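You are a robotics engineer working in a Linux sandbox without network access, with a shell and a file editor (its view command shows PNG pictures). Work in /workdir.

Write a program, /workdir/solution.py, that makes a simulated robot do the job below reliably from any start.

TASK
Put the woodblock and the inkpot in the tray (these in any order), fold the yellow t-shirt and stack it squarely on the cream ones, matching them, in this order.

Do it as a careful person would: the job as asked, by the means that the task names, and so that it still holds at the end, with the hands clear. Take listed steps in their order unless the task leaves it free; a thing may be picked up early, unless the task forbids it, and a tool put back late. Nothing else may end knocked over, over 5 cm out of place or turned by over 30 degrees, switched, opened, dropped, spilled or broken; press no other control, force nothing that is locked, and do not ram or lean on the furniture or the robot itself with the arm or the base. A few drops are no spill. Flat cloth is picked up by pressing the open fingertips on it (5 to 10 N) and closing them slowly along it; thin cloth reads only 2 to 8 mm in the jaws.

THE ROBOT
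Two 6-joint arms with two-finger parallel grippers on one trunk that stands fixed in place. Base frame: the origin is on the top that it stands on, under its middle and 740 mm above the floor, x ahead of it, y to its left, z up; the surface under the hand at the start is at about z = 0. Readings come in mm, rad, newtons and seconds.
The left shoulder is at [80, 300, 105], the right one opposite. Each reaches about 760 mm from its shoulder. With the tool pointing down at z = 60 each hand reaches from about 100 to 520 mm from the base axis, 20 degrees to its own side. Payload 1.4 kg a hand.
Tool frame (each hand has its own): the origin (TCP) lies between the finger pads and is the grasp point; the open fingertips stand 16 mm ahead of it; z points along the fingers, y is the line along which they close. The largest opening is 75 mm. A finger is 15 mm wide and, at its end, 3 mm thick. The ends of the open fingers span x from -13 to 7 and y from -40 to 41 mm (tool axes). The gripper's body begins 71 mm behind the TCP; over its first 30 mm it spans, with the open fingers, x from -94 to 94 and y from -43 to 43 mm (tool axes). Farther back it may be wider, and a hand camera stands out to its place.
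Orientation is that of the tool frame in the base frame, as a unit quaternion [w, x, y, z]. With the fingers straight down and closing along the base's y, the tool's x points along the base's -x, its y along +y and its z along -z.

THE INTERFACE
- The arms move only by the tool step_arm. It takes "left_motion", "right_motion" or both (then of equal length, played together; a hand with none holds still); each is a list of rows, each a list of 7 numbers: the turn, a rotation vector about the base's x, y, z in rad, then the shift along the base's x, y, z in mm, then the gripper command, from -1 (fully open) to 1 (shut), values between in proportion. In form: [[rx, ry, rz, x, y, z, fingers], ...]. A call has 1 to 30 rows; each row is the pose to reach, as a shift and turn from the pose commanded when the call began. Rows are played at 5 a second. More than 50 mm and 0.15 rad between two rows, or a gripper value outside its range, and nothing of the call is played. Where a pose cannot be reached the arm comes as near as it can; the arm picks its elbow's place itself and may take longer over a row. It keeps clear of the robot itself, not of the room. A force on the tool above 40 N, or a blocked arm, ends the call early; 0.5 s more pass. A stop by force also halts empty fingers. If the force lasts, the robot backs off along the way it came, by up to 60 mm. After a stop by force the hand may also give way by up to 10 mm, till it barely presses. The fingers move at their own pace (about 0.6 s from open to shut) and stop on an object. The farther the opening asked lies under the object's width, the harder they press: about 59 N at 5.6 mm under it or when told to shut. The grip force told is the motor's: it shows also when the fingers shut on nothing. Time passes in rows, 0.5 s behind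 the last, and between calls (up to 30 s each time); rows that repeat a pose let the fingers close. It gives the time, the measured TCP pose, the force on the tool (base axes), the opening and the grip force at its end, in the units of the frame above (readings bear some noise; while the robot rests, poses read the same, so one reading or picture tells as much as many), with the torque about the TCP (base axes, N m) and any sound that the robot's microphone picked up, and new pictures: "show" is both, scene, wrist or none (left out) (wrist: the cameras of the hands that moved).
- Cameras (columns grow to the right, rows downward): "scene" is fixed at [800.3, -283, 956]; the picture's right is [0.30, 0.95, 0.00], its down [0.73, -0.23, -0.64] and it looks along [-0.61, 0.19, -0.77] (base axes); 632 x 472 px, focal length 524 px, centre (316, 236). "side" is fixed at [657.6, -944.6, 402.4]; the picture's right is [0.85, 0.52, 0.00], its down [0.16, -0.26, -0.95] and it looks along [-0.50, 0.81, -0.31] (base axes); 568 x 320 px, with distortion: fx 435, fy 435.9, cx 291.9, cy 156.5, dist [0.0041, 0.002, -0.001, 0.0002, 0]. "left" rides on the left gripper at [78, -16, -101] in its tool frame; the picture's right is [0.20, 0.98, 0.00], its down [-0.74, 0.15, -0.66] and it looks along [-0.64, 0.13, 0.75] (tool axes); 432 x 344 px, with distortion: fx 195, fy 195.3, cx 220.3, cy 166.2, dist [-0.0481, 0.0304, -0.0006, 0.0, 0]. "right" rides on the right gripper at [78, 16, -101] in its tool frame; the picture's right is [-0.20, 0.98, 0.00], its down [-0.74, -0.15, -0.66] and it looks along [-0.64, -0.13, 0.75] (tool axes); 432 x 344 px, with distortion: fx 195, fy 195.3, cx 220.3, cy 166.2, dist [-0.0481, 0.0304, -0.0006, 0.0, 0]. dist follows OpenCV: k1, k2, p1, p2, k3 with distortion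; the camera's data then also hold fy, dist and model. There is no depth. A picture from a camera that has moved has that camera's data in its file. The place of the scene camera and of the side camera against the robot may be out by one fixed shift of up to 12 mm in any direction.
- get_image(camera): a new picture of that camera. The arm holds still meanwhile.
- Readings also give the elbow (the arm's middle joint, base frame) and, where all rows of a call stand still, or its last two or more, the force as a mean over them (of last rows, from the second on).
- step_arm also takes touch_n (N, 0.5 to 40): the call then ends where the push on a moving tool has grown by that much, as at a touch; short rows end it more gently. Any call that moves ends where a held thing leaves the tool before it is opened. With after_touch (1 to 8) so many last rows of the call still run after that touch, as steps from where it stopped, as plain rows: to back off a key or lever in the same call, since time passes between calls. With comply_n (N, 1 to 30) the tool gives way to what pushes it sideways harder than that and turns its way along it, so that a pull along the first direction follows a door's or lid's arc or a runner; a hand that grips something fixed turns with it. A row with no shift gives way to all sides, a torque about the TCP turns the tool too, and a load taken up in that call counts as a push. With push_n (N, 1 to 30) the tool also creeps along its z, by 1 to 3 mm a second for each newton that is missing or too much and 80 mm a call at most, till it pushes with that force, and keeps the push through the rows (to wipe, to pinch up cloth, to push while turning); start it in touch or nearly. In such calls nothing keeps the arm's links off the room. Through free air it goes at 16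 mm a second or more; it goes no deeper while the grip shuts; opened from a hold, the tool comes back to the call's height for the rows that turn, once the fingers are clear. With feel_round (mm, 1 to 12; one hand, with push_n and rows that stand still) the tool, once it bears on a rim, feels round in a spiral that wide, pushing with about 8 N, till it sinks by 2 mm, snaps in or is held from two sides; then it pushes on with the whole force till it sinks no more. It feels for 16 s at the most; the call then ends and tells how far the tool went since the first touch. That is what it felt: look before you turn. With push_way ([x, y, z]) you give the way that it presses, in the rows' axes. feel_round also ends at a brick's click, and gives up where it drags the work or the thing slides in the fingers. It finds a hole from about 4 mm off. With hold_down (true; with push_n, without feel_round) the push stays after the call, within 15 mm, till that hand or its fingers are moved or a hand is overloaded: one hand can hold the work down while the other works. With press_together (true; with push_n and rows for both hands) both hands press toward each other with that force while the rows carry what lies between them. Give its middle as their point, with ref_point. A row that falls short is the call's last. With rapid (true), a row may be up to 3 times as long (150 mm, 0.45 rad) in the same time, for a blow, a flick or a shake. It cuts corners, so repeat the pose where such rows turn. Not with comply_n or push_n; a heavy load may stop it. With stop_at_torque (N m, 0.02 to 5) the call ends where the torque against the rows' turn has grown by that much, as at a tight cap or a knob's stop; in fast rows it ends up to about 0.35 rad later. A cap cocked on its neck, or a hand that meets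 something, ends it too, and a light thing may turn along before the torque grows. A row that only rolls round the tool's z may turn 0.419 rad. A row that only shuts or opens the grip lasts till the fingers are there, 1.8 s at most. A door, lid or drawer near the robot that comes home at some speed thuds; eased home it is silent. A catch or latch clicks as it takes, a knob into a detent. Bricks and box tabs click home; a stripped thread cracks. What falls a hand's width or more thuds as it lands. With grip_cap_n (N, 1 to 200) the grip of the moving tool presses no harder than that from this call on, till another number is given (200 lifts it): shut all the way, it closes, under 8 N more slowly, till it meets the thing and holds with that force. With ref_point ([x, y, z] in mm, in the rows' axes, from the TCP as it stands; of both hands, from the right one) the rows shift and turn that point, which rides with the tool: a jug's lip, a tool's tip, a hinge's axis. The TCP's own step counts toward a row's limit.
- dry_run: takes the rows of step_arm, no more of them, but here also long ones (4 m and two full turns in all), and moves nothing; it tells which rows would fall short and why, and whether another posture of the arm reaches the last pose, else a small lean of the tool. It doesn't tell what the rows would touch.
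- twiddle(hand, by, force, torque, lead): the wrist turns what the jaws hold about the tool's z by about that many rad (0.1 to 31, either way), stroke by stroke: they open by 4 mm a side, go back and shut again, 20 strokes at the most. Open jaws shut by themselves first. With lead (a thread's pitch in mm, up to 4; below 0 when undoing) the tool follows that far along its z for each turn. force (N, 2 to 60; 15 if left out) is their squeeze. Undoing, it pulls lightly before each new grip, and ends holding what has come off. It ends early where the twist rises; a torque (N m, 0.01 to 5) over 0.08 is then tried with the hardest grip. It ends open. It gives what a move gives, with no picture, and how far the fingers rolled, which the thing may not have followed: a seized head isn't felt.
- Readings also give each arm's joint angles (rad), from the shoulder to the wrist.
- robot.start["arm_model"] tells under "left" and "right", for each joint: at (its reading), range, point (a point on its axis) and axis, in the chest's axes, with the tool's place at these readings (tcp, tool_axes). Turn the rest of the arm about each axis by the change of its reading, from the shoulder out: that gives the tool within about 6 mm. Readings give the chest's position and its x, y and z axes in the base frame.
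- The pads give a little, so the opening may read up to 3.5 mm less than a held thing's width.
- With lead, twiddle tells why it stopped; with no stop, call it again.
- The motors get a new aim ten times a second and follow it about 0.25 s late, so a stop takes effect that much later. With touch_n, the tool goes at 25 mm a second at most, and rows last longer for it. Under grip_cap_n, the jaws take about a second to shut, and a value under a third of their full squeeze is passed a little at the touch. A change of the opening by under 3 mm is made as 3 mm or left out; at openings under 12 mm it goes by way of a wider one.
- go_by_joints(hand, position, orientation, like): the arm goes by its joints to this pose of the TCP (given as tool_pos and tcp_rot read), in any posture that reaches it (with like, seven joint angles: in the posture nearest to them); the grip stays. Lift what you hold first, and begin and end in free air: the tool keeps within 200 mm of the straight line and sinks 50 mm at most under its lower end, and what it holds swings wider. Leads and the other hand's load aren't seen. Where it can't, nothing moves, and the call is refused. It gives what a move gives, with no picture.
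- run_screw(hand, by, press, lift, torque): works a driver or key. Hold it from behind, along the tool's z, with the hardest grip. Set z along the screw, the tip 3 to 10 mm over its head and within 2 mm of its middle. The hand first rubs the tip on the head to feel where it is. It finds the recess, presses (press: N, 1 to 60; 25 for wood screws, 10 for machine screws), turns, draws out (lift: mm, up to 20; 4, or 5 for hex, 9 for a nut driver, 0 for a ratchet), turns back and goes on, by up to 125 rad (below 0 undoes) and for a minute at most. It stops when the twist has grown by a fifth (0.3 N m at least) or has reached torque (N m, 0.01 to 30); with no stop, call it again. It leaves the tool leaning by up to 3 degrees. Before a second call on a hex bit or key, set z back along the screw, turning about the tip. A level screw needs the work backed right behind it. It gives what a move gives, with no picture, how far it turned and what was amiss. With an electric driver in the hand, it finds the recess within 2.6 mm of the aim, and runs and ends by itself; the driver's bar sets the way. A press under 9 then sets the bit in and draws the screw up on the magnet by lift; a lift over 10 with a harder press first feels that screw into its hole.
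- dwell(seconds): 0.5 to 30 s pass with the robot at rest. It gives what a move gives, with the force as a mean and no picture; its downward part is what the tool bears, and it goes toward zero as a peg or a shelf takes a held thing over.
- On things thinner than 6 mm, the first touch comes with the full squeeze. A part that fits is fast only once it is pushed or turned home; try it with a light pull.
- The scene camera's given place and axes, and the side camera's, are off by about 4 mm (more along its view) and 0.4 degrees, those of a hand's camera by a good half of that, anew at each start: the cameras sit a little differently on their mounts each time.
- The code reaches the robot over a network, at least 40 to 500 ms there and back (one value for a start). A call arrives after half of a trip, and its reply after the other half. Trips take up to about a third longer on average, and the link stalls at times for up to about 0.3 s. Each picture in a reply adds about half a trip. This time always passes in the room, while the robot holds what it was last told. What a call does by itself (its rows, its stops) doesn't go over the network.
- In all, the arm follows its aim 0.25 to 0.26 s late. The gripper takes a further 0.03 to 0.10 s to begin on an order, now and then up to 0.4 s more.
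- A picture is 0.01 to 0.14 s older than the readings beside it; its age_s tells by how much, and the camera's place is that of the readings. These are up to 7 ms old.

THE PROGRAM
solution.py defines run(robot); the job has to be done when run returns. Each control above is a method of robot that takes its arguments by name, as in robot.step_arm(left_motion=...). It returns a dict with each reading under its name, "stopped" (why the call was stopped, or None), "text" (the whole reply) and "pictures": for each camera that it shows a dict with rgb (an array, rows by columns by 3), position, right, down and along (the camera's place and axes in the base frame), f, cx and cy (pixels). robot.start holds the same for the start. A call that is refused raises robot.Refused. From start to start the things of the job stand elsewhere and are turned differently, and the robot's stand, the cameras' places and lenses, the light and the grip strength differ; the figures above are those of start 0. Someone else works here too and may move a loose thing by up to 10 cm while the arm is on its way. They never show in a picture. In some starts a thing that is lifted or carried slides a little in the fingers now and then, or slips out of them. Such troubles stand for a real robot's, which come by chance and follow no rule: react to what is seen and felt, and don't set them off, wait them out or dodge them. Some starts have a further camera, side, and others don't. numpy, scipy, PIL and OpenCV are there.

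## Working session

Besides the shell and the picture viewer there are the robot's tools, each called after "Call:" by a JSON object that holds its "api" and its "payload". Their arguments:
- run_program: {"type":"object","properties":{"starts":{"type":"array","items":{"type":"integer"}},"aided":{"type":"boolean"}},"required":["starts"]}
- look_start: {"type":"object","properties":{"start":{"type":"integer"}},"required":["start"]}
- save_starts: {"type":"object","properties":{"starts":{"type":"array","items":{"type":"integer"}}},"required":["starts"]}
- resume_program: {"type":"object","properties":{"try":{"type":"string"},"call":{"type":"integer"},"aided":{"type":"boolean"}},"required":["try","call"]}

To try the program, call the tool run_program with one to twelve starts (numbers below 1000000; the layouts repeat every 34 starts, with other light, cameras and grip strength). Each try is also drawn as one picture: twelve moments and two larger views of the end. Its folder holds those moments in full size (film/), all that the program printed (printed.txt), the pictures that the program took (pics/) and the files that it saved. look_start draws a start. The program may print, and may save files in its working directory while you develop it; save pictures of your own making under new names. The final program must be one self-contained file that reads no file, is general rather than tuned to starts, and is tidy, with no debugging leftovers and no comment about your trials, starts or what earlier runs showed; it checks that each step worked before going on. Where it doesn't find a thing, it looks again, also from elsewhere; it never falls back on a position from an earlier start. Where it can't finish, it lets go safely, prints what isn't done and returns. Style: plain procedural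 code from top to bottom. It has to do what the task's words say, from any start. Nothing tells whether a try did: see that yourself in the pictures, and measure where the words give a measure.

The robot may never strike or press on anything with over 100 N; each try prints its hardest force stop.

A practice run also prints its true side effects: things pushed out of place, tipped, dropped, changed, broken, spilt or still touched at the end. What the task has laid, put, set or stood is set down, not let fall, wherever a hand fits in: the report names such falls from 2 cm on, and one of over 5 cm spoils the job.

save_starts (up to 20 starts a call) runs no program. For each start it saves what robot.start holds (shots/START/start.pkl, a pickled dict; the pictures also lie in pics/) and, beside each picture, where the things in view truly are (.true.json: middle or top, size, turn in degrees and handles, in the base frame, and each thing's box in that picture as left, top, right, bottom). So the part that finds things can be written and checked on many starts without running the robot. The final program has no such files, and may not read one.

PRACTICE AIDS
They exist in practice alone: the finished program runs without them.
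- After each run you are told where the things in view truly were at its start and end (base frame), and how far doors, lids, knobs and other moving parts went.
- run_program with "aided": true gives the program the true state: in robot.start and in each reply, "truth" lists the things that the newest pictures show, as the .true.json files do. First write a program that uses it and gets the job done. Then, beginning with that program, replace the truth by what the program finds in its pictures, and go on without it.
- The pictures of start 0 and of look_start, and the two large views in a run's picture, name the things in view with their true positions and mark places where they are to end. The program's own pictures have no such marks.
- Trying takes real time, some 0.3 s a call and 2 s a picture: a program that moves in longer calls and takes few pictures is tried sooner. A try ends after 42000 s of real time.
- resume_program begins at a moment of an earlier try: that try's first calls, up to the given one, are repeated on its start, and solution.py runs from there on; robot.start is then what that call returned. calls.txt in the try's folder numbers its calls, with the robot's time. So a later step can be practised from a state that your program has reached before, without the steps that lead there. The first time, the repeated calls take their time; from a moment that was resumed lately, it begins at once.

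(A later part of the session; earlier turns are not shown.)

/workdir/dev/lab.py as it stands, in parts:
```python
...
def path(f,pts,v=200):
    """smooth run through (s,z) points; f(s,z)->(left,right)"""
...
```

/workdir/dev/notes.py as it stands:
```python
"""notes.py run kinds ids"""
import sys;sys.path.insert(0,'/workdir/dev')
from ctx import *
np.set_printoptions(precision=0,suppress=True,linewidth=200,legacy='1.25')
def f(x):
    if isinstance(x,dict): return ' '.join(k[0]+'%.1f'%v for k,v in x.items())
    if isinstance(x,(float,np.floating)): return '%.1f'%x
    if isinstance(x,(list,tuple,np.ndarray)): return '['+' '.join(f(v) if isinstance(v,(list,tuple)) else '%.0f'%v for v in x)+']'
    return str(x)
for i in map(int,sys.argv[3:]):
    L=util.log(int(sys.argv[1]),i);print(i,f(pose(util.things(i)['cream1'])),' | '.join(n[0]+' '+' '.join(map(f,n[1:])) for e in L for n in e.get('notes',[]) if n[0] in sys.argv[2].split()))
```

```bash
cd /workdir; cat src/b_eyes.py src/d_things.py; cat dev/p14.py dev/var.py dev/spy.py dev/t21.py dev/t22.py dev/t23.py
```

```text
# ---------------------------------------------------------------- seeing

CELL = 2.0
CORNER = np.array([0.0, -840.0])
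GRID = np.stack(np.meshgrid(np.arange(0, 680, CELL), np.arange(-840, 760, CELL), indexing="ij"), -1)
SQUARE = np.array([[-0.5, -0.5], [0.5, -0.5], [0.5, 0.5], [-0.5, 0.5]])
PILE_TOP, PILE_LENGTH, PILE_WIDTH, BOARD_WIDTH, TRAY_FLOOR = 48.0, 229.0, 189.0, 220.0, 10.0
PILE_OUTLINE = np.array([[-98, -55], [-86, -89], [103, -80], [108, 0], [103, 80], [-86, 89], [-98, 55]], float)
# Each rigid thing's outline in its own frame, and the heights of its foot and its top.
SHAPES = {"tray": (SQUARE * [85, 180], 6.0, 28.0),
          "pile": (PILE_OUTLINE, PILE_TOP, PILE_TOP),
          "pile's corner": (PILE_OUTLINE, 10.0, PILE_TOP),
          "inkpot": (21 * unit(np.arange(0, 360, 20)).T, 0.0, 40.0),
          "woodblock": (SQUARE * [48, 36], 0.0, 20.0)}
# The shirt's upper edge: how far it lies below the neck's points, at these distances from its middle.
EDGE_ACROSS, EDGE_BELOW = [0, 25, 40, 54, 67, 100, 140], [13, 12, 8, 0, 10, 29, 45]


def project(camera, points):
    """Pixels of points, and their depths."""
    rays = np.asarray(points, float) - camera["position"]
    depth = rays @ camera["along"]
    x, y = (rays @ camera[axis] / np.maximum(depth, 1.0) for axis in ("right", "down"))
    x, y = np.clip(x, -3, 3), np.clip(y, -3, 3)
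    if camera.get("dist") is not None:
        k1, k2, p1, p2, k3 = camera["dist"]
        r = np.minimum(x * x + y * y, 3.0)
        scale = 1 + r * (k1 + r * (k2 + r * k3))
        x, y = (x * scale + 2 * p1 * x * y + p2 * (r + 2 * x * x), y * scale + p1 * (r + 2 * y * y) + 2 * p2 * x * y)
    pixels = np.stack([camera["f"] * x + camera["cx"], camera.get("fy", camera["f"]) * y + camera["cy"]], -1)
    return pixels, depth


def at_height(points, z):
    points = np.asarray(points, float)
    return np.concatenate([points, np.broadcast_to(z, points.shape[:-1])[..., None]], -1)


def from_above(camera, image, z, grid=GRID):
    """An image of the camera's, drawn onto a level grid at height z; 0 where the camera does not look."""
    pixels, depth = project(camera, at_height(grid, z))
    pixels = np.where(depth[..., None] > 1, pixels, -9).astype(np.float32)
    return cv2.remap(image.astype(np.float32), pixels[..., 0], pixels[..., 1], cv2.INTER_LINEAR)


def read_map(image, points):
    """The values of a map at points on the table."""
    cells = ((np.asarray(points) - CORNER) / CELL).astype(np.float32)
    flat = cells.reshape(-1, 2)
    flat = np.pad(flat, ((0, -len(flat) % 256), (0, 0))).reshape(-1, 256, 2)
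    values = cv2.remap(image.astype(np.float32), flat[..., 1], flat[..., 0], cv2.INTER_LINEAR)
    return values.ravel()[:cells.size // 2].reshape(cells.shape[:-1])


def shadow_of(camera, balls, margin):
    """The pixels that these balls of an arm cover."""
    mask = np.zeros(camera["rgb"].shape[:2], np.uint8)
    pixels, depths = project(camera, balls)
    for pixel, depth, radius in zip(pixels, depths, RADII):
        if depth > radius:
            cv2.circle(mask, tuple(pixel.astype(int)), int(camera["f"] * (radius + margin) / depth), 1, -1)
    return mask > 0


def own_fingers(camera, hand):
    """The pixels of a hand's camera that show the hand itself."""
    mask = np.zeros(camera["rgb"].shape[:2], np.uint8)
    half = now[hand + "_grip_width"] / 2
    parts = [[(x, side * (half + y), z) for x, y, z in
              ((6, -1, 1), (6, 5, 1), (-13, -1, 1), (-13, 5, 1), (-80, -1, -80), (-80, 27, -80),
               (-2, -1, -80), (-2, 27, -75), (-2, 25, -62))] for side in (-1, 1)]
    parts.append([(x, y, z) for x in (-4, -90) for y in (-58, 58) for z in (-84, -150)])
    for part in parts:
        pixels = project(camera, tip_of(hand) + np.array(part) @ tool_axes(hand).T)[0]
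        cv2.fillConvexPoly(mask, cv2.convexHull(pixels.astype(np.int32)), 1)
    return cv2.dilate(mask, np.ones((7, 7), np.uint8)) > 0


def hues(camera):
    """A picture's colours as logarithms: red over green, green over blue, and green."""
    red, green, blue = np.moveaxis(np.log(cv2.GaussianBlur(camera["rgb"].astype(np.float32), (0, 0), 0.7) + 4), 2, 0)
    return np.stack([red - green, green - blue, green], -1)


def table_hues(camera):
    """The colour of the bare table in this camera, against which all other colours are judged."""
    samples = from_above(camera, hues(camera), 0.0, GRID[50:235:3, 210:720:3]).reshape(-1, 3)
    return np.median(samples[(abs(samples[:, :2] - [-0.03, 0.12]).max(1) < 0.2) & (samples[:, 2] > 4.3)], 0)


def look(name):
    """The newest picture of a camera, with its colours and the pixels that the arms leave free."""
    pictures = now.get("pictures") or {}
    camera = dict(pictures[name] if name in pictures else now["robot"].get_image(camera=name)["pictures"][name])
    camera["position"] = camera["position"] + now["scene shift"] * (name == "scene")
    camera["warm"], camera["golden"], camera["bright"] = np.moveaxis(hues(camera) - now["table"][name], 2, 0)
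    covered = [own_fingers(camera, hand) if hand == name else shadow_of(camera, balls_of(hand), 12) for hand in HANDS]
    camera["free"] = ~(covered[0] | covered[1])
    return camera


def likeness(camera, name):
    """+1 where a picture has this thing's colour, -1 where it has another, 0 where something is in the way."""
    warm, golden, bright = camera["warm"], camera["golden"], camera["bright"]
    margins = {"tray": (-golden - 0.24, -warm - 0.05),
               "pile": ((bright - 0.25) / 2, 0.11 - golden),
               "pile's corner": (2 * (warm - 0.02), 0.16 - golden, golden + 0.16),
               "inkpot": (golden / 2 - warm - 0.12, golden + 0.06, -warm - 0.06),
               "woodblock": ((warm + golden - 0.18) / 2, warm + 0.08, golden - warm + 0.09),
               "shirt": (golden - 0.37, golden - 1.3 * warm - 0.14)}[name]
    score = np.clip(np.min(margins, 0) / 0.06, -1, 1)
    cover = {"tray": "inkpot", "pile": "shirt"}.get(name)
    clear = camera["free"] & (likeness(camera, cover) <= 0) if cover else camera["free"]
    return np.where(clear, score, np.maximum(score, 0) * (name != "pile"))


def fit_shape(camera, score, name, guess, lift):
    """The frame near guess in which a thing's silhouette best covers its colour, and the goodness of that fit."""
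    outline, foot, top = SHAPES[name]
    size = np.linalg.norm(outline, axis=1).max()
    cell = size / 70
    steps = np.arange(-130, 131) * cell
    seen = from_above(camera, score, top + lift, guess[:2] + np.stack(np.meshgrid(steps, steps, indexing="ij"), -1))
    eye = np.asarray(camera["position"])
    shrink = (eye[2] - top - lift) / (eye[2] - foot - lift)

    def masks(frame):
        corners = np.array([placed(frame, *corner) for corner in outline])
        for points in (corners, np.vstack([corners, eye[:2] + shrink * (corners - eye[:2])])):
            cells = np.round(16 * ((points - guess[:2])[:, ::-1] / cell + 130)).astype(np.int32)
            yield cv2.fillConvexPoly(np.zeros(seen.shape, np.uint8), cv2.convexHull(cells), 1, shift=4)

    on_top, on_sides = np.minimum(seen, 0) * 0.7, np.maximum(seen, 0.3 * seen)

    def cover(frame):
        return sum(cv2.mean(values, mask)[0] * cv2.countNonZero(mask)
                   for values, mask in zip((on_top, on_sides), masks(frame)))

    turns = {"woodblock": range(0, 180, 30), "tray": (-20, 0, 20), "pile": (-20, 0, 20)}.get(name, [0])
    frames = [np.add(guess, [0, 0, turn]) for turn in turns]
    moves = np.vstack([np.zeros(3), np.eye(3), -np.eye(3)]) * [1, 1, 70 / size * (name not in ("inkpot", "pile's corner"))]
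    for step in np.repeat([8, 4, 2, 1], 5) * cell:
        frames = [max(frame + step * moves, key=cover) for frame in frames]
        frames = sorted(frames, key=cover)[-1 if step < 5 * cell else 0:]
    face, whole = masks(frames[-1])
    ring = cv2.dilate(whole, np.ones((41, 41))) - cv2.dilate(whole, np.ones((11, 11)))
    return frames[-1], cv2.mean(np.maximum(seen, 0), face)[0] - 2 * cv2.mean(np.maximum(seen, 0), ring)[0]


def find(name, camera, near=(330, 200), within=560, lift=0.0, misses=()):
    """The frame of a rigid thing that this picture shows near a place, or None; misses were tried in vain."""
    outline, _, top = SHAPES[name]
    score = likeness(camera, name)
    seen = np.maximum(from_above(camera, score, top + lift), 0)
    width = np.ptp(outline, axis=0).mean() / CELL
    response = cv2.blur(seen, (int(width),) * 2) - cv2.blur(seen, (int(2.5 * width),) * 2)
    response[np.linalg.norm(GRID - near[:2], axis=-1) > within] = 0
    fits = [(None, 0.35 if name == "tray" else 0.55)]
    for _ in range(3):
        peak = np.unravel_index(response.argmax(), response.shape)
        if response[peak] > 0.2:
            frame, goodness = fit_shape(camera, score, name, np.append(GRID[peak], 0), lift)
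            fits.append((frame, goodness - 0.2 * sum(np.linalg.norm(frame[:2] - miss[:2]) < 40 for miss in misses)))
        response[np.linalg.norm(GRID - GRID[peak], axis=-1) < 1.2 * width * CELL] = 0
    now.setdefault("fits", []).append((name, [round(fit[1], 2) for fit in fits[1:]]))
    return max(fits, key=lambda fit: fit[1])[0]


def pile_beside(hand, pile):
    """The pile's frame as told by its corner next to a hand's fingertips, where the hand's tilt matters least."""
    camera = look(hand)
    circle = project(camera, at_height(tip_of(hand)[:2] + 70 * unit(np.arange(0, 360, 10)).T, PILE_TOP))[0]
    near = cv2.fillConvexPoly(np.zeros(camera["free"].shape, np.uint8), circle.astype(np.int32), 1) * camera["free"]
    return fit_shape(camera, likeness(camera, "pile's corner") * near, "pile's corner", pile, 0)[0]


def shirt_map(camera, z):
    """The yellow shirt from above: +1 on it (its print too), -1 beside it, 0 where that is not seen."""
    steep = np.linalg.norm(GRID - camera["position"][:2], axis=-1) < 2.2 * (camera["position"][2] - z)
    seen = from_above(camera, likeness(camera, "shirt"), z) * steep
    yellow = cv2.morphologyEx((seen > 0.1).astype(np.uint8), cv2.MORPH_OPEN, np.ones((3, 3)))
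    # The shirt is the largest yellow patch, with those that only a finger or an arm parts from it.
    covered = from_above(camera, ~camera["free"], z) * cv2.dilate(yellow, np.ones((31, 31))) > 0
    labels = cv2.connectedComponents(cv2.dilate(yellow | covered, np.ones((3, 3))))[1] * yellow
    patch = yellow * (labels == np.bincount(labels.ravel(), yellow.ravel()).argmax()) * (yellow.sum() > 150)
    cv2.drawContours(patch, cv2.findContours(patch, cv2.RETR_EXTERNAL, cv2.CHAIN_APPROX_NONE)[0], -1, 1, -1)
    core, near = cv2.erode(patch, np.ones((3, 3))) > 0, cv2.dilate(patch, np.ones((5, 5))) > 0
    return np.where(core, 1, np.where(near, seen, -abs(seen))).astype(np.float32)


def distance_to_edge(shirt):
    """Signed distance to the shirt's edge, positive outside."""
    inside = (shirt > 0).astype(np.uint8)
    outward, inward = (np.minimum(cv2.distanceTransform(mask, cv2.DIST_L2, 5), 99) for mask in (1 - inside, inside))
    return CELL * (outward - inward + inside - 0.5)


def find_collar(shirt, guess, doubt, half, buried):
    """The misfit and the frame of the shirt's upper edge (between the neck's points, down the body) near a guess.

    buried is the misfit of a piece of that edge that has more cloth beyond it.
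    """
    across = np.linspace(-half, half, 45)
    line = np.stack([np.interp(abs(across), EDGE_ACROSS, EDGE_BELOW), across], -1)
    weights = np.interp(abs(across), [70, 132], [1, 0.5])
    # The back of the neck may lie lower than it does on a flat shirt.
    leeway = np.interp(abs(across), [20, 50], [0.3, 1])
    distance = distance_to_edge(shirt)

    def misfit(frames):
        along = unit(frames[:, 2]).T[:, None]
        points = frames[:, None, :2] + line[:, :1] * along + line[:, 1:] * along[..., ::-1] * [-1, 1]
        beyond, outside = read_map(shirt, points - 9 * along), read_map(distance, points)
        errors = np.where(abs(beyond) < 0.05, 3, np.minimum(np.maximum(-outside, outside * leeway), 9))
        return np.where(beyond > 0.5, buried, errors) @ weights / weights.sum()

    steps = np.stack(np.meshgrid(*[np.linspace(-1, 1, 25)] * 3), -1).reshape(-1, 3)
    frames = guess + steps * doubt
    for spread in (0.12, 0.02):
        costs = misfit(frames) + 0.6 * (((frames - guess) / doubt) ** 2).sum(1)
        frames = frames[costs.argmin()] + steps[::7] * spread * doubt
    return misfit(frames).min(), frames[misfit(frames).argmin()]


def edge_along(shirt, start, heading, length):
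    """How far from start, going along heading, the shirt is first seen; nan where its edge is hidden."""
    steps = np.arange(0.0, length)
    values = read_map(shirt, start + steps[:, None] * unit(heading))
    first = np.argmax(values > 0.1)
    return steps[first] - 0.5 if first > 4 and values[first - 4] < -0.3 else np.nan


def end_of(shirt, heading, radius, near=None):
    """The middle of the cloth within radius of the shirt's farthest point along heading, or None."""
    points = GRID[shirt > 0]
    if near is not None:
        points = points[np.linalg.norm(points - near[:2], axis=1) < 70]
    if len(points) < 100:
        return None
    tip = points[np.argsort(points @ unit(heading))[-6:]].mean(0)
    return points[np.linalg.norm(points - tip, axis=1) < radius].mean(0)


def inside_edge(shirt, point, inward, inset, doubt):
    """The point so far inside the shirt's edge, on the line through a point near it; that point if no edge is seen."""
    depth = edge_along(shirt, point - (inset + doubt + 5) * unit(inward), inward, 2 * doubt + 5)
    return point if np.isnan(depth) else point + (depth - doubt - 5) * unit(inward)


# ---------------------------------------------------------------- the things that go in the tray

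GRIP_HEIGHT = {"inkpot": 15.0, "woodblock": 5.0}
LIFT = {"inkpot": 54.0, "woodblock": 49.0}
SLOT = {"inkpot": -40.0, "woodblock": 40.0}


def locate(name, frame, length, width, misses=()):
    """Finds a thing in or near a rectangle: with the scene camera, else with the left hand's from several places."""
    found = find(name, clear_view(frame, length, width, 20), misses=misses)
    for y in frame[1] + np.array([0, -150, 150]):
        if found is None:
            spot = (330, np.clip(y, -50, 600), 230)
            move({"left": swing("left", spot, radial("left", spot), 75)}, 500, wait=1, show="wrist")
            found = find(name, look("left"), tip_of("left"), 330, misses=misses)
    if found is None:
        raise Trouble(f"the {name} is nowhere to be seen")
    return found


def grip_for(name, frame):
    """The easiest yaw and lean for the left hand to take a thing with; a block rather by its narrow way."""
    if name == "inkpot":
        yaws = yaws_for("left", frame, radial("left", frame) + 90, 40)
    else:
        yaws = yaws_for("left", frame, frame[2] + 90, 0) + [(yaw, 0.6) for yaw, _ in yaws_for("left", frame, frame[2], 0)]
    return grip_options("left", (*frame[:2], GRIP_HEIGHT[name]), yaws)[0][1:3]


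def pick_up(name, frame):
    """Closes in on a thing under the left hand's camera and grips it. Tells whether it holds it."""
    yaw, lean = grip_for(name, frame)
    way, height = swing("left", (*frame[:2], TRAVEL), yaw, 75), 62.0
    aside = {"right": swing("right", (280, -330, 170), 0, 75)} if tip_of("right")[1] > -280 else {}
    for _ in range(6):
        move(aside | {"left": way + [(*frame[:2], height, yaw)]}, 500, {"left": lean}, wait=1, show="wrist")
        aside = {}
        seen = find(name, look("left"), tip_of("left"), 130)
        if seen is None:
            return False
        askew = 0 if name == "inkpot" else wrap(2 * (seen[2] - frame[2])) / 2
        steady = np.linalg.norm(seen[:2] - frame[:2]) < (35 if height > 30 else 10) and abs(askew) < 12
        if steady and height < 30:
            play({"left": [(tip_of("left"), tool_axes("left"), 0)] * 2}, grip_cap_n=40)
            return 28 < now["left_grip_width"] < 54
        frame = seen
        if steady:
            yaw += askew
            way, height = [(*frame[:2], 55, yaw)], GRIP_HEIGHT[name]
        else:
            yaw, lean = grip_for(name, frame)
            way, height = [(*tip_of("left")[:2], 75), (*frame[:2], 75, yaw)], 62.0
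    return False


def set_down(name, tray, pile):
    """Carries what the left hand holds low over the table into the tray. Returns the tray as that hand sees it."""
    start, held_lean = tip_of("left"), attitude_of("left")[1]
    corner = placed(tray, 15, max(140, in_frame(tray, placed(pile, -PILE_LENGTH / 2, PILE_WIDTH / 2))[1] + 56))
    low = start[2] + 25
    way = [(*start[:2], low - 12), (*start[:2], low), (*(corner + 0.25 * (start[:2] - corner)), low)]
    for _ in range(3):
        slot = placed(tray, 0, SLOT[name])
        options = grip_options("left", (*slot, start[2] + 30), yaws_for("left", slot, tray[2] + 90, 10))
        _, yaw, lean, _ = min(options, key=lambda option: option[0] + ((option[2] - held_lean) / 25) ** 2)
        high = start[2] + LIFT[name] + 24 * abs(np.sin(np.radians(lean - held_lean)))
        way += [(*corner, high, yaw)] if way else []
        move({"left": way + [(*slot, high, yaw)]}, 160, {"left": lean}, wait=1, show="wrist")
        if now["left_grip_width"] < 20:
            return None
        seen = find("tray", look("left"), tip_of("left"), 160)
        if seen is None:
            break
        steady, tray, way = np.linalg.norm(seen[:2] - tray[:2]) < 35, seen, []
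        if steady:
            slot = placed(tray, 0, SLOT[name])
            move({"left": [(*slot, high), (*slot, high - LIFT[name] + TRAY_FLOOR)]}, 80, {"left": lean}, wait=1, show="wrist")
            let_go(["left"], now["left_grip_width"] + 13)
            return tray
    move({"left": [(*corner, high), (*start[:2], low), start]}, 160, {"left": held_lean}, wait=1)
    return None


def stow(name, tray, pile):
    """Puts a thing in the tray. Returns the tray's frame as the left hand sees it."""
    misses = []
    beside = np.array([*placed(pile, 0, 230), pile[2]])
    frame = find(name, now["overview"])
    for _ in range(6):
        if frame is None:
            frame = locate(name, beside, 340, 260, misses)
        seen = set_down(name, tray, pile) if pick_up(name, frame) else None
        if seen is None and now["opening"]["left"] > 0:
            misses.append(frame)
        if seen is None:
            let_go(["left"], 75)
            tray = locate("tray", tray, 140, 240)
        elif find(name, look("left"), placed(seen, 0, SLOT[name]), 35, TRAY_FLOOR) is not None:
            return seen
        frame = None
    raise Trouble(f"the {name} could not be put in the tray")


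#        back top mid hold path
VARIANT={0:(25,190,134,128,LAY),2:(45,190,134,128,DRAG),3:(25,190,170,140,LAY),4:(45,190,170,140,DRAG),6:(25,215,150,118,LAY),7:(45,215,150,118,DRAG),
         12:(45,190,134,140,LAY),14:(25,190,134,128,DRAG),16:(45,190,170,128,LAY),17:(25,190,170,140,DRAG),22:(45,215,150,128,LAY),25:(25,215,150,128,DRAG)}
def main(robot):
    now.update(robot.start, robot=robot, scene=robot.start["pictures"]["scene"], opening=dict.fromkeys(HANDS, 75.0))
    now["table"] = {name: table_hues(robot.start["pictures"][name]) for name in ("scene", *HANDS)}
    now["scene shift"] = np.zeros(3)
    glimpse = find("tray", look("scene"))
    tray, pile = survey(60 if glimpse is None else glimpse[1])
    V=VARIANT[layout()];P.update(back=V[0],top=V[1],mid=V[2],**V[4]);SHOULDERS.update(left=V[3],right=-V[3]);note('variant',V[:4]+('D' if V[4] is DRAG else 'L',))
    side=1;pile = pile + sight_pile(pile, side);target = halved_place(pile, side);note("target", target, PILE_TOP, side)
    drag_out(pile);take_shoulders(target);halve(target,side)
    collar, z = now["collar"]
    shirt = see_shirt((*placed(collar, LENGTH / 2, 0), collar[2]), 280, 360, z + 10);side_look()
    note("lengths", [300 - edge_along(shirt, placed(collar, 300, side * across), collar[2] + 180, 160) for across in (-90,-45,0, 45, 90)], collar)
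    p=placed(collar,*side_places(LENGTH,1)['right']);hover({'right':p},{'right':yaws_for('right',p,collar[2]+90,15)},z,JAWS,18)
def before(spy):
    global ATTEMPTS
    VAR['k']=layout();ATTEMPTS=1
_pat=pat;_flaws=flaws
def pat(pile):
    now['robot'].get_image(camera='scene');side_look();report('laid');_pat(pile)
def flaws(pile):
    w=_flaws(pile);side_look();report('end');views(pile)
    return w


# ---------------------------------------------------------------- practice logger
import pickle,time,os,sys
LOG=[];TRUTH={};TAG=['start'];VAR={}
class Spy:
    def __init__(s,robot): s.r=robot;s.Refused=robot.Refused;s.start=s.keep(robot.start,None)
    def keep(s,r,args):
        for x in r.get('truth') or []:
            n=x['name']
            if n=='tray' and 'top' in x: n='traytop'
            if n.startswith('folded'): n='cream%d'%(x['centre'][2]>30)
            TRUTH[n]=x
        q={k:v for k,v in r.items() if k!='pictures'};q['cams']={c:{k:v for k,v in p.items() if k!='rgb'} for c,p in (r.get('pictures') or {}).items()}
        if LOG: LOG[-1]['notes']=now.pop('notes',[])+now.pop('fits',[])
        LOG.append(dict(tag=TAG[0],args=args,r=q,wall=time.time(),strain=now.pop('strain',None),opening=dict(now.get('opening',{})),state={k:now[k] for k in('scene shift',) if k in now}))
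        with open('log.pkl','wb') as f: pickle.dump(LOG,f)
        if r.get('stopped') or 'out of reach' in r.get('text',''): print('STOP',TAG[0],r.get('stopped'),[l[:120] for l in r['text'].split('\n') if 'out of reach' in l])
        r={k:v for k,v in r.items() if k!='truth'};r.setdefault('pictures',{});return r
    def name(s):
        f=sys._getframe(2);ns=[]
        while f and f.f_code.co_name!='run': ns.append(f.f_code.co_name);f=f.f_back
        ns=[n for n in ns[::-1] if n not in('move','play','fold_shirt','stack_shirt','main','side_look')];TAG[0]='.'.join(ns[:1]+ns[1:][-1:])
    def step_arm(s,**k):
        s.name();r=s.keep(s.r.step_arm(**k),k)
        if k.get('show')=='scene' and not any(now['opening'].values()) and 'side' in s.start['pictures'] and VAR.get('side',1): s.keep(s.r.get_image(camera='side'),{})
        return r
    def get_image(s,**k): s.name();return s.keep(s.r.get_image(**k),k)
def note(*a): now.setdefault('notes',[]).append(a)
def say(*a): note(*a);print(*[np.round(x,1) if isinstance(x,(float,np.ndarray,np.floating)) else x for x in a])
def side_look():
    if 'side' in now['robot'].start['pictures']: now['robot'].get_image(camera='side')
main=run
def run(robot):
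    spy=Spy(robot)
    try:
        if 'before' in globals(): before(spy)
        main(spy)
        if 'after' in globals(): after()
    except Exception as e:
        import traceback;print('TROUBLE',repr(e)[:200],[t.lineno for t in traceback.extract_tb(e.__traceback__)])
    LOG[-1]['notes']=now.pop('notes',[])+now.pop('fits',[])
    with open('log.pkl','wb') as f: pickle.dump(LOG,f)
"""last scene picture from above + last left wrist: t21.py run ids"""
import sys;sys.path.insert(0,'/workdir/dev')
from t9 import *
ims=[];labs=[]
for i in map(int,sys.argv[2:]):
    L=util.log(run,i);n=max(m for m,e in enumerate(L) if 'scene' in e['r']['cams'] and e['tag'].endswith('clear_view'));y=util.yel(L[n]);at(g,run,i,n)
    im,px=top(look('scene'),np.array(y['centre'])+[-20,30,0],280,6);ims.append(im);labs.append('%d %s'%(i,[x[1] for e in L for x in e.get('notes',[]) if x[0]=='variant']))
    n=max(m for m,e in enumerate(L) if 'left' in e['r']['cams']);ims.append(pic(run,i,L,n,'left')['rgb'][...,::-1].copy());labs.append('')
mont(ims,'/workdir/pics/m.png',4,400,labs)
"""halving by numbers: t22.py run ids"""
import sys;sys.path.insert(0,'/workdir/dev')
from ctx import *
g=prog();globals().update({k:v for k,v in g.items() if k not in('run',)})
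np.set_printoptions(precision=0,suppress=True,linewidth=220)
run=int(sys.argv[1])
for i in map(int,sys.argv[2:]):
    L=util.log(run,i);N={x[0]:x for e in L for x in e.get('notes',[])};side=N['target'][3];T=N['target'][1]
    print(i,'side',side,'target',T)
    f=[m for m in range(len(L)) if L[m]['tag']=='halve.carry' and 'left_tool_pos' in L[m]['r']];f=f+[min(m for m in range(f[-1],len(L)) if 'scene' in L[m]['r']['cams'])]
    for m in f:
        at(g,run,i,m);y=util.yel(L[m])
        s='   '.join('%s %s z%.0f %s'%(h[0],in_frame(T,tip_of(h)),tip_of(h)[2]-48,np.array(attitude_of(h))-[T[2],0,0]) for h in HANDS) if m!=f[-1] else ''
        if y and 'scene' in L[m]['r']['cams']: s+='  neck %s %.0f  hem %s'%(in_frame(T,y['neck']),y['neck'][2]-48,np.c_[in_frame(T,y['own_corners']),np.array(y['own_corners'])[:,2]-48][:2].ravel())
        print('    ',s)
"""hang pictures with the true own corners (red), neck, and a vertical scale under the hem corners"""
import sys;sys.path.insert(0,'/workdir/dev')
from ctx import *
run=int(sys.argv[1]);tag=sys.argv[2];ks=list(map(int,sys.argv[3].split(',')));ims=[];labs=[]
for i in map(int,sys.argv[4:]):
    L=util.log(run,i)
    for k in ks:
      n=[m for m,e in enumerate(L) if e['tag']==tag and 'scene' in e['r']['cams']][k];y=util.yel(L[n])
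      for m,cam in((n,'scene'),(n+1,'side')):
        if cam not in L[m]['r']['cams']: continue
        p=pic(run,i,L,m,cam);P=np.array(y['centre'])-[0,0,30];mm=600;im=util.crop(p,P,mm,400);u0=util.proj(p,P);s=400/(mm/(np.dot(P-p['position'],p['along'])/p['f']))
        px=lambda Q:tuple(((util.proj(p,Q)-u0)*s+200).astype(int))
        for c in y['own_corners']+[y['neck']]: cv2.circle(im,px(c),3,(0,0,255),-1)
        for c in y['own_corners'][:2]:
            for d in(20,40): cv2.circle(im,px(np.array(c)-[0,0,d]),1,(255,0,0),-1)
        ims.append(im);labs.append('%d %d'%(i,k))
mont(ims,'/workdir/pics/m.png',4,400,labs)
```

```bash
cd /workdir; python3 dev/t21.py 14 0 2 3 4 6 7; cp pics/m.png pics/m1.png; python3 dev/t21.py 14 12 14 16 17 22 25; python3 dev/notes.py 14 "variant held lengths collar1 collar2" 0 2 3 4 6 7 12 14 16 17 22 25 | cut -c1-260
```

```text
Traceback (most recent call last):
  File "/workdir/dev/notes.py", line 11, in <module>
    L=util.log(int(sys.argv[1]),i);print(i,f(pose(util.things(i)['cream1'])),' | '.join(n[0]+' '+' '.join(map(f,n[1:])) for e in L for n in e.get('notes',[]) if n[0] in sys.argv[2].split()))
                                                                             ~~~~~~~~~~^^^^^^^^^^^^^^^^^^^^^^^^^^^^^^^^^^^^^^^^^^^^^^^^^^^^^^^^^^^^^^^^^^^^^^^^^^^^^^^^^^^^^^^^^^^^^^^^^^^^^^
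  File "/workdir/dev/notes.py", line 11, in <genexpr>
    L=util.log(int(sys.argv[1]),i);print(i,f(pose(util.things(i)['cream1'])),' | '.join(n[0]+' '+' '.join(map(f,n[1:])) for e in L for n in e.get('notes',[]) if n[0] in sys.argv[2].split()))
                                                                                                 ~~~~~~~~^^^^^^^^^^^^^^
  File "/workdir/dev/notes.py", line 8, in f
    if isinstance(x,(list,tuple,np.ndarray)): return '['+' '.join(f(v) if isinstance(v,(list,tuple)) else '%.0f'%v for v in x)+']'
                                                         ~~~~~~~~^^^^^^^^^^^^^^^^^^^^^^^^^^^^^^^^^^^^^^^^^^^^^^^^^^^^^^^^^^^^^
  File "/workdir/dev/notes.py", line 8, in <genexpr>
    if isinstance(x,(list,tuple,np.ndarray)): return '['+' '.join(f(v) if isinstance(v,(list,tuple)) else '%.0f'%v for v in x)+']'
                                                                                                          ~~~~~~^~
TypeError: must be real number, not str
```

View /workdir/pics/m1.png

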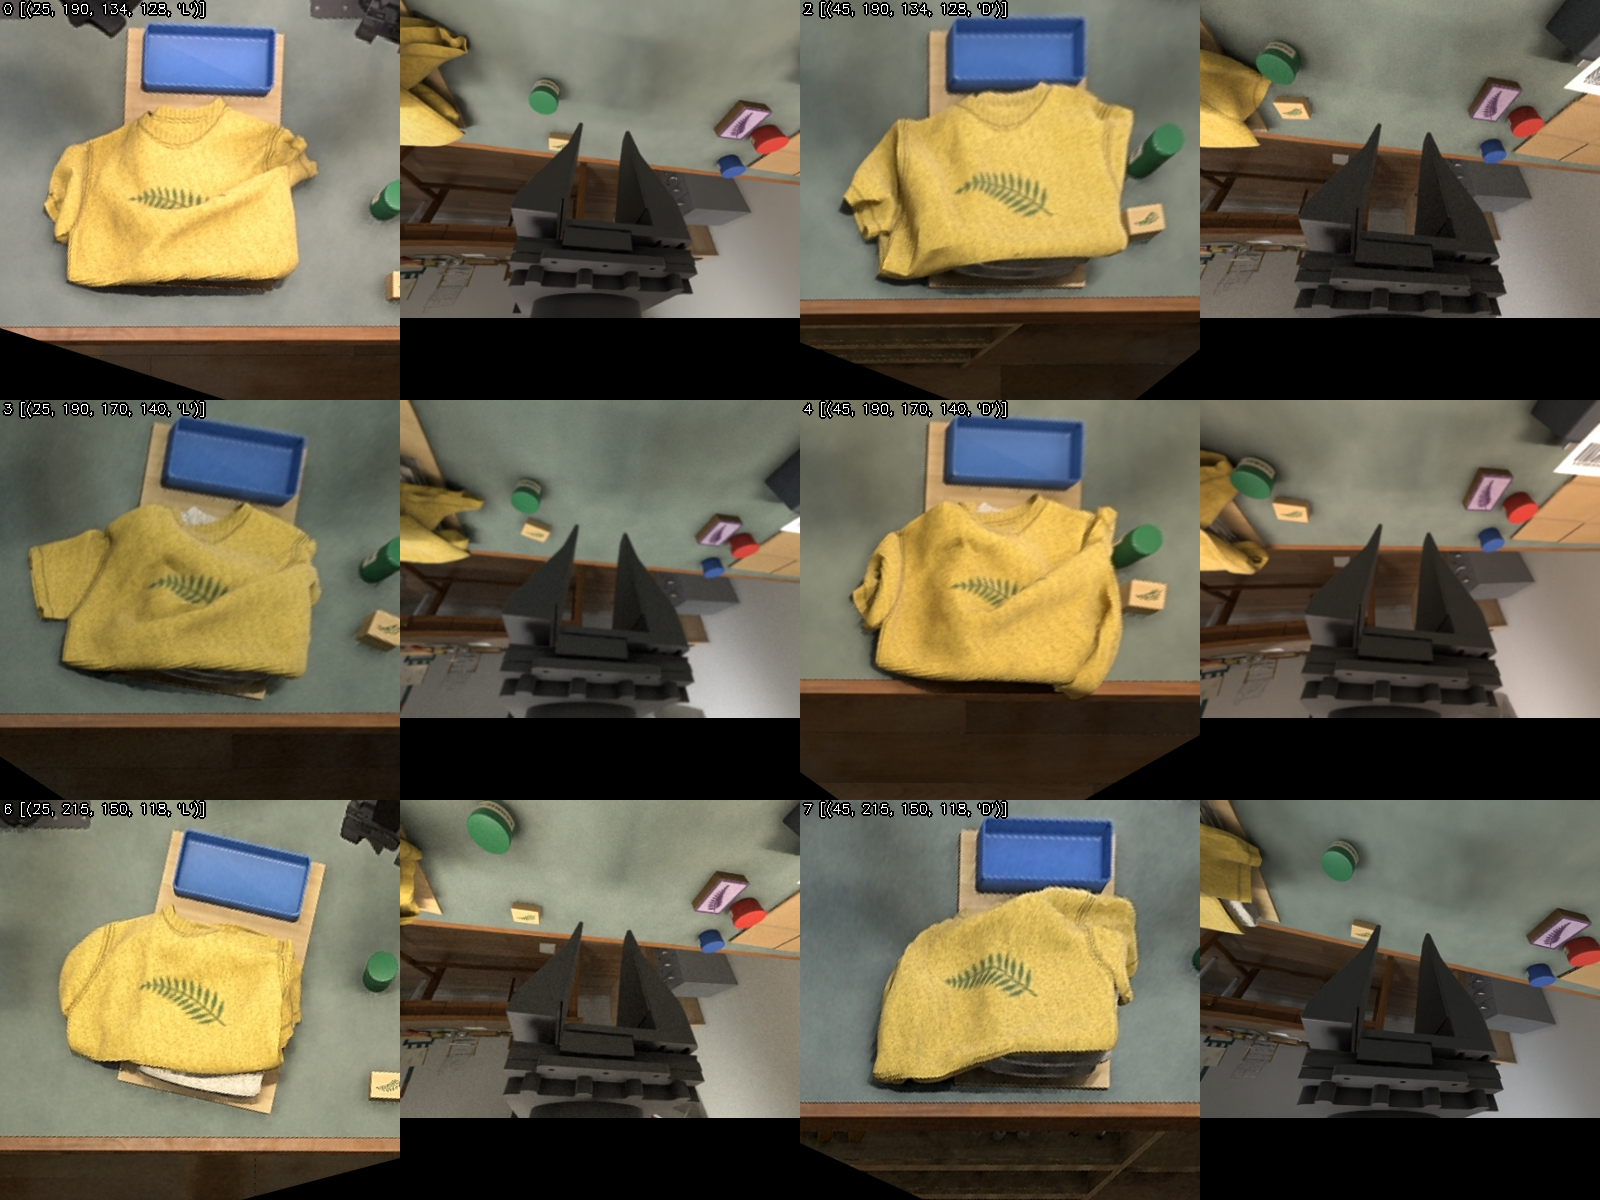

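View /workdir/pics/m.png

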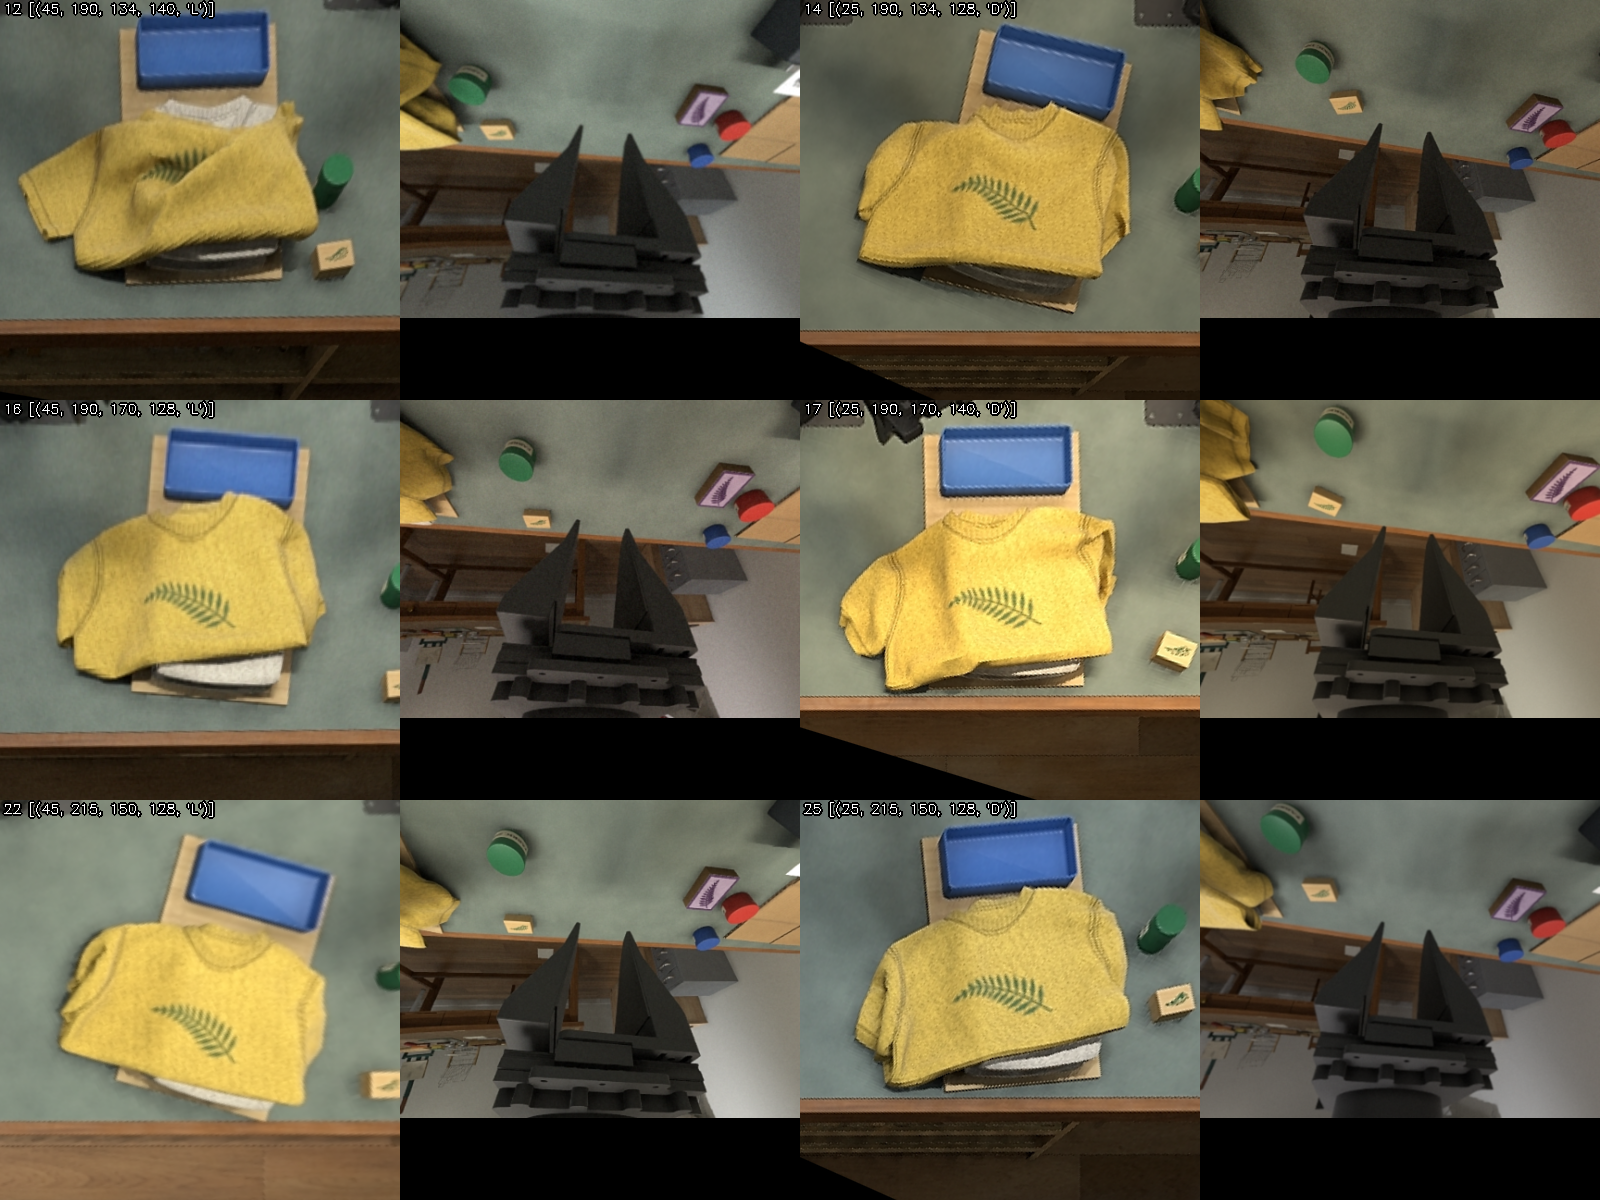

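```bash
cd /workdir; cat dev/t18.py dev/t16.py dev/t9.py dev/ctx.py; python3 dev/notes.py 14 "held lengths collar1 collar2" 0 2 3 4 6 7 12 14 16 17 22 25 | cut -c1-330; cat runs/*14*/*/calls.txt | head -30
```

```text
"""zoomed raw crops: t18.py run tag:cam:k[:x0:y0:w:h],... ids"""
import sys;sys.path.insert(0,'/workdir/dev')
from ctx import *
import os
run=int(sys.argv[1]);specs=[s.split(':') for s in sys.argv[2].split(',')];ims=[];labs=[]
for i in map(int,sys.argv[3:]):
    L=util.log(run,i)
    for tag,cam,k,*box in specs:
        idx=[n for n,e in enumerate(L) if e['tag']==tag and cam in e['r']['cams']]
        try:
            n=idx[int(k)];p=pic(run,i,L,n,cam);im=p['rgb'][...,::-1].copy()
            if len(box)==4: x,y,w,h=map(int,box);im=im[y:y+h,x:x+w]
            if len(box)==1:
                y=[util.yel(e) for e in L[:n+1] if util.yel(e)][-1];im=util.crop(p,y['centre'],int(box[0]),480)
            if len(box)==2:
                y=[util.yel(e) for e in L[:n+1] if util.yel(e)][-1];im=util.crop(p,y['centre'],int(box[0]),480);h=int(240*int(box[1])/int(box[0]));im=im[240-h:240+h]
            im=np.clip(255*(im/255.)**.8,0,255).astype(np.uint8);ims.append(im);labs.append('%d %d %s %s'%(i,n,tag[-14:],cam))
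        except IndexError:
            if not os.environ.get('SKIP'): ims.append(np.zeros((100,432,3),np.uint8));labs.append('')
mont(ims,'/workdir/pics/m.png',int(os.environ.get('C',len(specs))),int(os.environ.get('W',432)),labs)
"""replays the wrist fit at the shoulders on logged pictures"""
import sys;sys.path.insert(0,'/workdir/dev')
from t9 import *
ims=[];labs=[];hand=sys.argv[2]
for spec in sys.argv[3:]:
    run,i,k=map(int,(spec+':0').split(':')[:3]);L=util.log(run,i)
    idx=[n for n,e in enumerate(L) if e['tag']=='take_shoulders.hover'][k]
    col=[n for e in L[:idx] for n in e.get('notes',[]) if n[0]=='collar1'][-1][2]
    at(g,run,i,idx);t=tip_of(hand);sh=shirt_map(look(hand),4)*(np.linalg.norm(GRID-t[:2],axis=-1)<125)
    now['notes']=[];p=aim_at_shoulder(hand,col,SHOULDERS[hand],0.);n2=now['notes'][-1]
    im,px=top(look(hand),t,110,4,sh);line(im,px,col,(0,0,255));line(im,px,(*placed(col,*n2[2]),col[2]),(255,0,0));cv2.circle(im,tuple(px(p)),4,(255,0,255),-1)
    ims.append(im);labs.append('%d %s %.1f'%(i,n2[2].round(),n2[1]))
mont(ims,'/workdir/pics/m.png',6,300,labs)
"""shoulders: scene from above with its collar fit (red), wrist views with local fits (blue), aims (magenta). specs id:k"""
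import sys;sys.path.insert(0,'/workdir/dev')
from ctx import *
g=parts('a','b','c','e');globals().update({k:v for k,v in g.items() if k[0]!='_'});run=int(sys.argv[1]);ims=[];labs=[]
np.set_printoptions(precision=0,suppress=True,linewidth=200,legacy='1.25')
N=400
def top(c,t,R,z,sh=None):
    st=np.arange(N)*2*R/N-R;G=t[:2]+np.stack(np.meshgrid(st,st,indexing='ij'),-1)
    im=from_above(c,c['rgb'][...,::-1],z,G).astype(np.uint8)
    if sh is not None:
        v=read_map(sh,G);im[abs(v)<.05]//=2
        cv2.drawContours(im,cv2.findContours((v>0).astype(np.uint8),cv2.RETR_LIST,cv2.CHAIN_APPROX_NONE)[0],-1,(0,255,0),1)
    return im,lambda P:(((np.asarray(P)[...,:2]-t[:2])[...,::-1]+R)*N/2/R).astype(np.int32)
def line(im,px,fr,cc):
    a=np.arange(-140,141,4.);cv2.polylines(im,[px(np.array([placed(fr,np.interp(abs(v),EDGE_ACROSS,EDGE_BELOW),v) for v in a]))],False,cc,1)
    for v in(-102,-54,54,102): cv2.circle(im,tuple(px(placed(fr,np.interp(abs(v),EDGE_ACROSS,EDGE_BELOW),v))),2,cc,-1)
if __name__=='__main__':
  for spec in sys.argv[2:]:
    i,k=map(int,(spec+':0').split(':')[:2]);L=util.log(run,i)
    idx=[n for n,e in enumerate(L) if e['tag']=='take_shoulders.hover'][k]
    c1=[n for e in L[:idx] for n in e.get('notes',[]) if n[0]=='collar1'][-1];col=c1[2];c2=[n for n in L[idx]['notes'] if n[0]=='collar2']
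    at(g,run,i,idx+1);aims={h:tip_of(h) for h in HANDS}
    at(g,run,i,max(n for n in range(idx) if 'scene' in L[n]['r']['cams']));c=look('scene');z=4 if aims['left'][2]<40 else 60
    im,px=top(c,placed(col,90,0),220,z);line(im,px,col,(0,0,255))
    for h in HANDS: cv2.circle(im,tuple(px(aims[h])),3,(255,0,255),-1)
    ims.append(im);labs.append('%d scene %.1f %s'%(i,c1[1],now['scene shift'][:2]))
    at(g,run,i,idx)
    for h,n2 in zip(HANDS,c2):
        c=look(h);t=tip_of(h);sh=shirt_map(c,z)*(np.linalg.norm(GRID-t[:2],axis=-1)<125)
        im,px=top(c,t,130,z,sh);line(im,px,col,(0,0,255));line(im,px,(*placed(col,*n2[2]),col[2]),(255,0,0));cv2.circle(im,tuple(px(aims[h])),3,(255,0,255),-1)
        ims.append(im);labs.append('%d %s %s %.1f'%(i,h[0],n2[2].round(),n2[1]))
  mont(ims,'/workdir/pics/m.png',int(__import__('os').environ.get('C',3)),N,labs)
"""the program's functions, with the readings of a logged call"""
import sys;sys.path.insert(0,'/workdir/dev');import util,numpy as np,cv2,glob
from mont import mont
def prog(f='/workdir/solution.py'):
    g={};exec(compile(open(f).read(),f,'exec'),g);return g
def parts(*ns):
    g={};exec(compile(''.join(open(f).read() for n in ns for f in glob.glob('/workdir/src/%s_*.py'%n)),'parts','exec'),g);return g
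def begin(g,s):
    now=g['now'];now.clear();now.update(s);now['opening']={'left':75.,'right':75.};now['scene']=s['pictures']['scene']
    if 'table_hues' in g: now['table']={c:g['table_hues'](s['pictures'][c]) for c in('scene','left','right')};now['scene shift']=np.zeros(3)
def pic(run,i,L,n,cam):
    fs=sorted(glob.glob(f'/workdir/runs/{run:03d}_start{i}/pics/*_{cam}.png'));k=sum(cam in e['r']['cams'] for e in L[:n])
    return dict(L[n]['r']['cams'][cam],rgb=cv2.imread(fs[k])[...,::-1].copy())
def at(g,run,i,tag,k=-1):
    """sets now[] to the state after that call; returns the log entry"""
    L=util.log(run,i);idx=tag if isinstance(tag,int) else [n for n,e in enumerate(L) if e['tag']==tag and (e['r']['cams'] or 'left_tool_pos' in e['r'])][k];now=g['now']
    begin(g,dict(L[0]['r'],pictures={c:pic(run,i,L,0,c) for c in L[0]['r']['cams']}))
    for e in L[:idx+1]: now.update({a:b for a,b in e['r'].items() if a!='cams'})
    now['pictures']={c:pic(run,i,L,idx,c) for c in L[idx]['r']['cams']};now['opening']=L[idx].get('opening');now.update(L[idx].get('state',{}));return L[idx]
def pose(x,k=90): return np.array([*x['centre'][:2],x['yaw']%180-k])
0 [359 42 -2] held r2.6 | collar1 1.4 [195 -273 -10] [207 -260 -14] | collar2 2.8 [4 -6] | collar2 2.5 [-3 -2] | held l2.2 r2.4 | lengths [254 248 244 240 244] [241 -2 -1]
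2 [401 40 0] held r3.0 | collar1 2.4 [188 -239 -19] [228 -260 -14] | collar2 2.6 [8 -8] | collar2 2.7 [2 7] | held l2.2 r2.2 | lengths [246 236 230 230 228] [278 -7 1]
3 [430 -12 -9] held r4.1 | collar1 1.5 [218 -279 1] [200 -260 -14] | collar2 2.4 [2 -7] | collar2 2.5 [-5 -4] | held l2.7 r0.0 | held r2.2 | lengths [254 246 236 230 226] [308 -43 -8]
4 [412 34 -2] held r2.5 | collar1 2.0 [199 -232 -9] [205 -260 -14] | collar2 3.0 [0 2] | collar2 2.4 [-6 -4] | held l3.4 r1.6 | lengths [262 264 262 260 274] [288 -7 -2]
6 [362 -27 -12] held r4.8 | collar1 1.5 [197 -221 -24] [225 -260 -14] | collar2 2.2 [13 8] | collar2 2.7 [14 2] | held l1.9 r2.2 | lengths [230 222 220 216 206] [226 -38 -13]
7 [394 28 -1] held r1.9 | collar1 3.9 [216 -225 -12] [231 -260 -14] | collar2 3.1 [11 -12] | collar2 3.4 [1 5] | held l2.4 r2.9 | lengths [254 238 232 230 228] [276 -15 -0]
12 [366 27 2] held r1.8 | collar1 2.0 [192 -236 -16] [222 -260 -14] | collar2 2.8 [8 -10] | collar2 2.9 [4 5] | held l2.9 r2.2 | lengths [252 240 226 224 222] [245 -27 3]
14 [368 34 -12] held r2.7 | collar1 1.9 [202 -224 -16] [225 -260 -14] | collar2 2.5 [8 -4] | collar2 3.0 [4 6] | held l2.3 r2.7 | lengths [256 244 236 228 224] [244 19 -13]
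16 [370 -19 -5] held r2.7 | collar1 1.7 [200 -244 -10] [220 -260 -14] | collar2 2.0 [13 12] | collar2 2.7 [5 5] | held l2.0 r2.7 | lengths [244 224 214 206 198] [239 -53 -3]
17 [353 -2 2] held r3.0 | collar1 1.7 [207 -231 -19] [221 -260 -14] | collar2 2.1 [6 -7] | collar2 2.8 [-1 2] | held l2.0 r2.3 | lengths [244 234 224 222 218] [234 -47 2]
22 [389 -15 -15] held r2.7 | collar1 1.8 [197 -209 -19] [225 -260 -14] | collar2 1.9 [1 -2] | collar2 3.0 [3 8] | held l0.0 r2.6 | held l2.7 | lengths [218 220 218 216 214] [254 -26 -15]
25 [398 7 6] held r2.3 | collar1 2.4 [183 -263 -5] [202 -260 -14] | collar2 3.5 [15 -3] | collar2 2.5 [-1 6] | held l2.3 r2.8 | lengths [232 226 218 214 208] [274 -48 7]cat: 'runs/*14*/*/calls.txt': No such file or directory
```

```bash
cd /workdir; python3 -c "
import sys;sys.path.insert(0,'dev');import util
for n,e in enumerate(util.log(14,0)): print(n,e['tag'],list(e['r']['cams']),round(e['r'].get('time_s',0),1))
"; C=4 W=400 python3 dev/t18.py 14 take_shoulders.clear_view:scene:0:520,take_shoulders.pinch:left:0,take_shoulders.pinch:left:1,halve.carry:scene:0:640 0 3 4 12
```

```text
0 start ['scene', 'right', 'left', 'side'] 0.0
1 survey.clear_view ['scene'] 1.8
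2 sight_pile.hover ['left'] 4.3
3 sight_pile.hover ['right', 'left'] 7.4
4 drag_out.clear_view ['scene'] 9.8
5 drag_out.hover ['right'] 12.3
6 drag_out.pinch ['right'] 14.0
7 drag_out.pinch ['right'] 16.5
8 drag_out.carry [] 21.5
9 drag_out.let_go ['right'] 23.4
10 take_shoulders.clear_view ['scene'] 26.6
11 take_shoulders.hover ['right', 'left'] 30.5
12 take_shoulders.pinch ['right', 'left'] 32.6
13 take_shoulders.pinch ['right', 'left'] 40.1
14 halve.carry ['scene'] 45.4
15 halve.carry ['side'] 0
16 halve.carry ['scene'] 50.0
17 halve.carry ['side'] 0
18 halve.carry [] 53.1
19 halve.carry [] 54.6
20 halve.let_go ['right', 'left'] 56.8
21 see_shirt.clear_view ['scene'] 60.2
22  ['side'] 0
23 hover ['right', 'left'] 63.3
```

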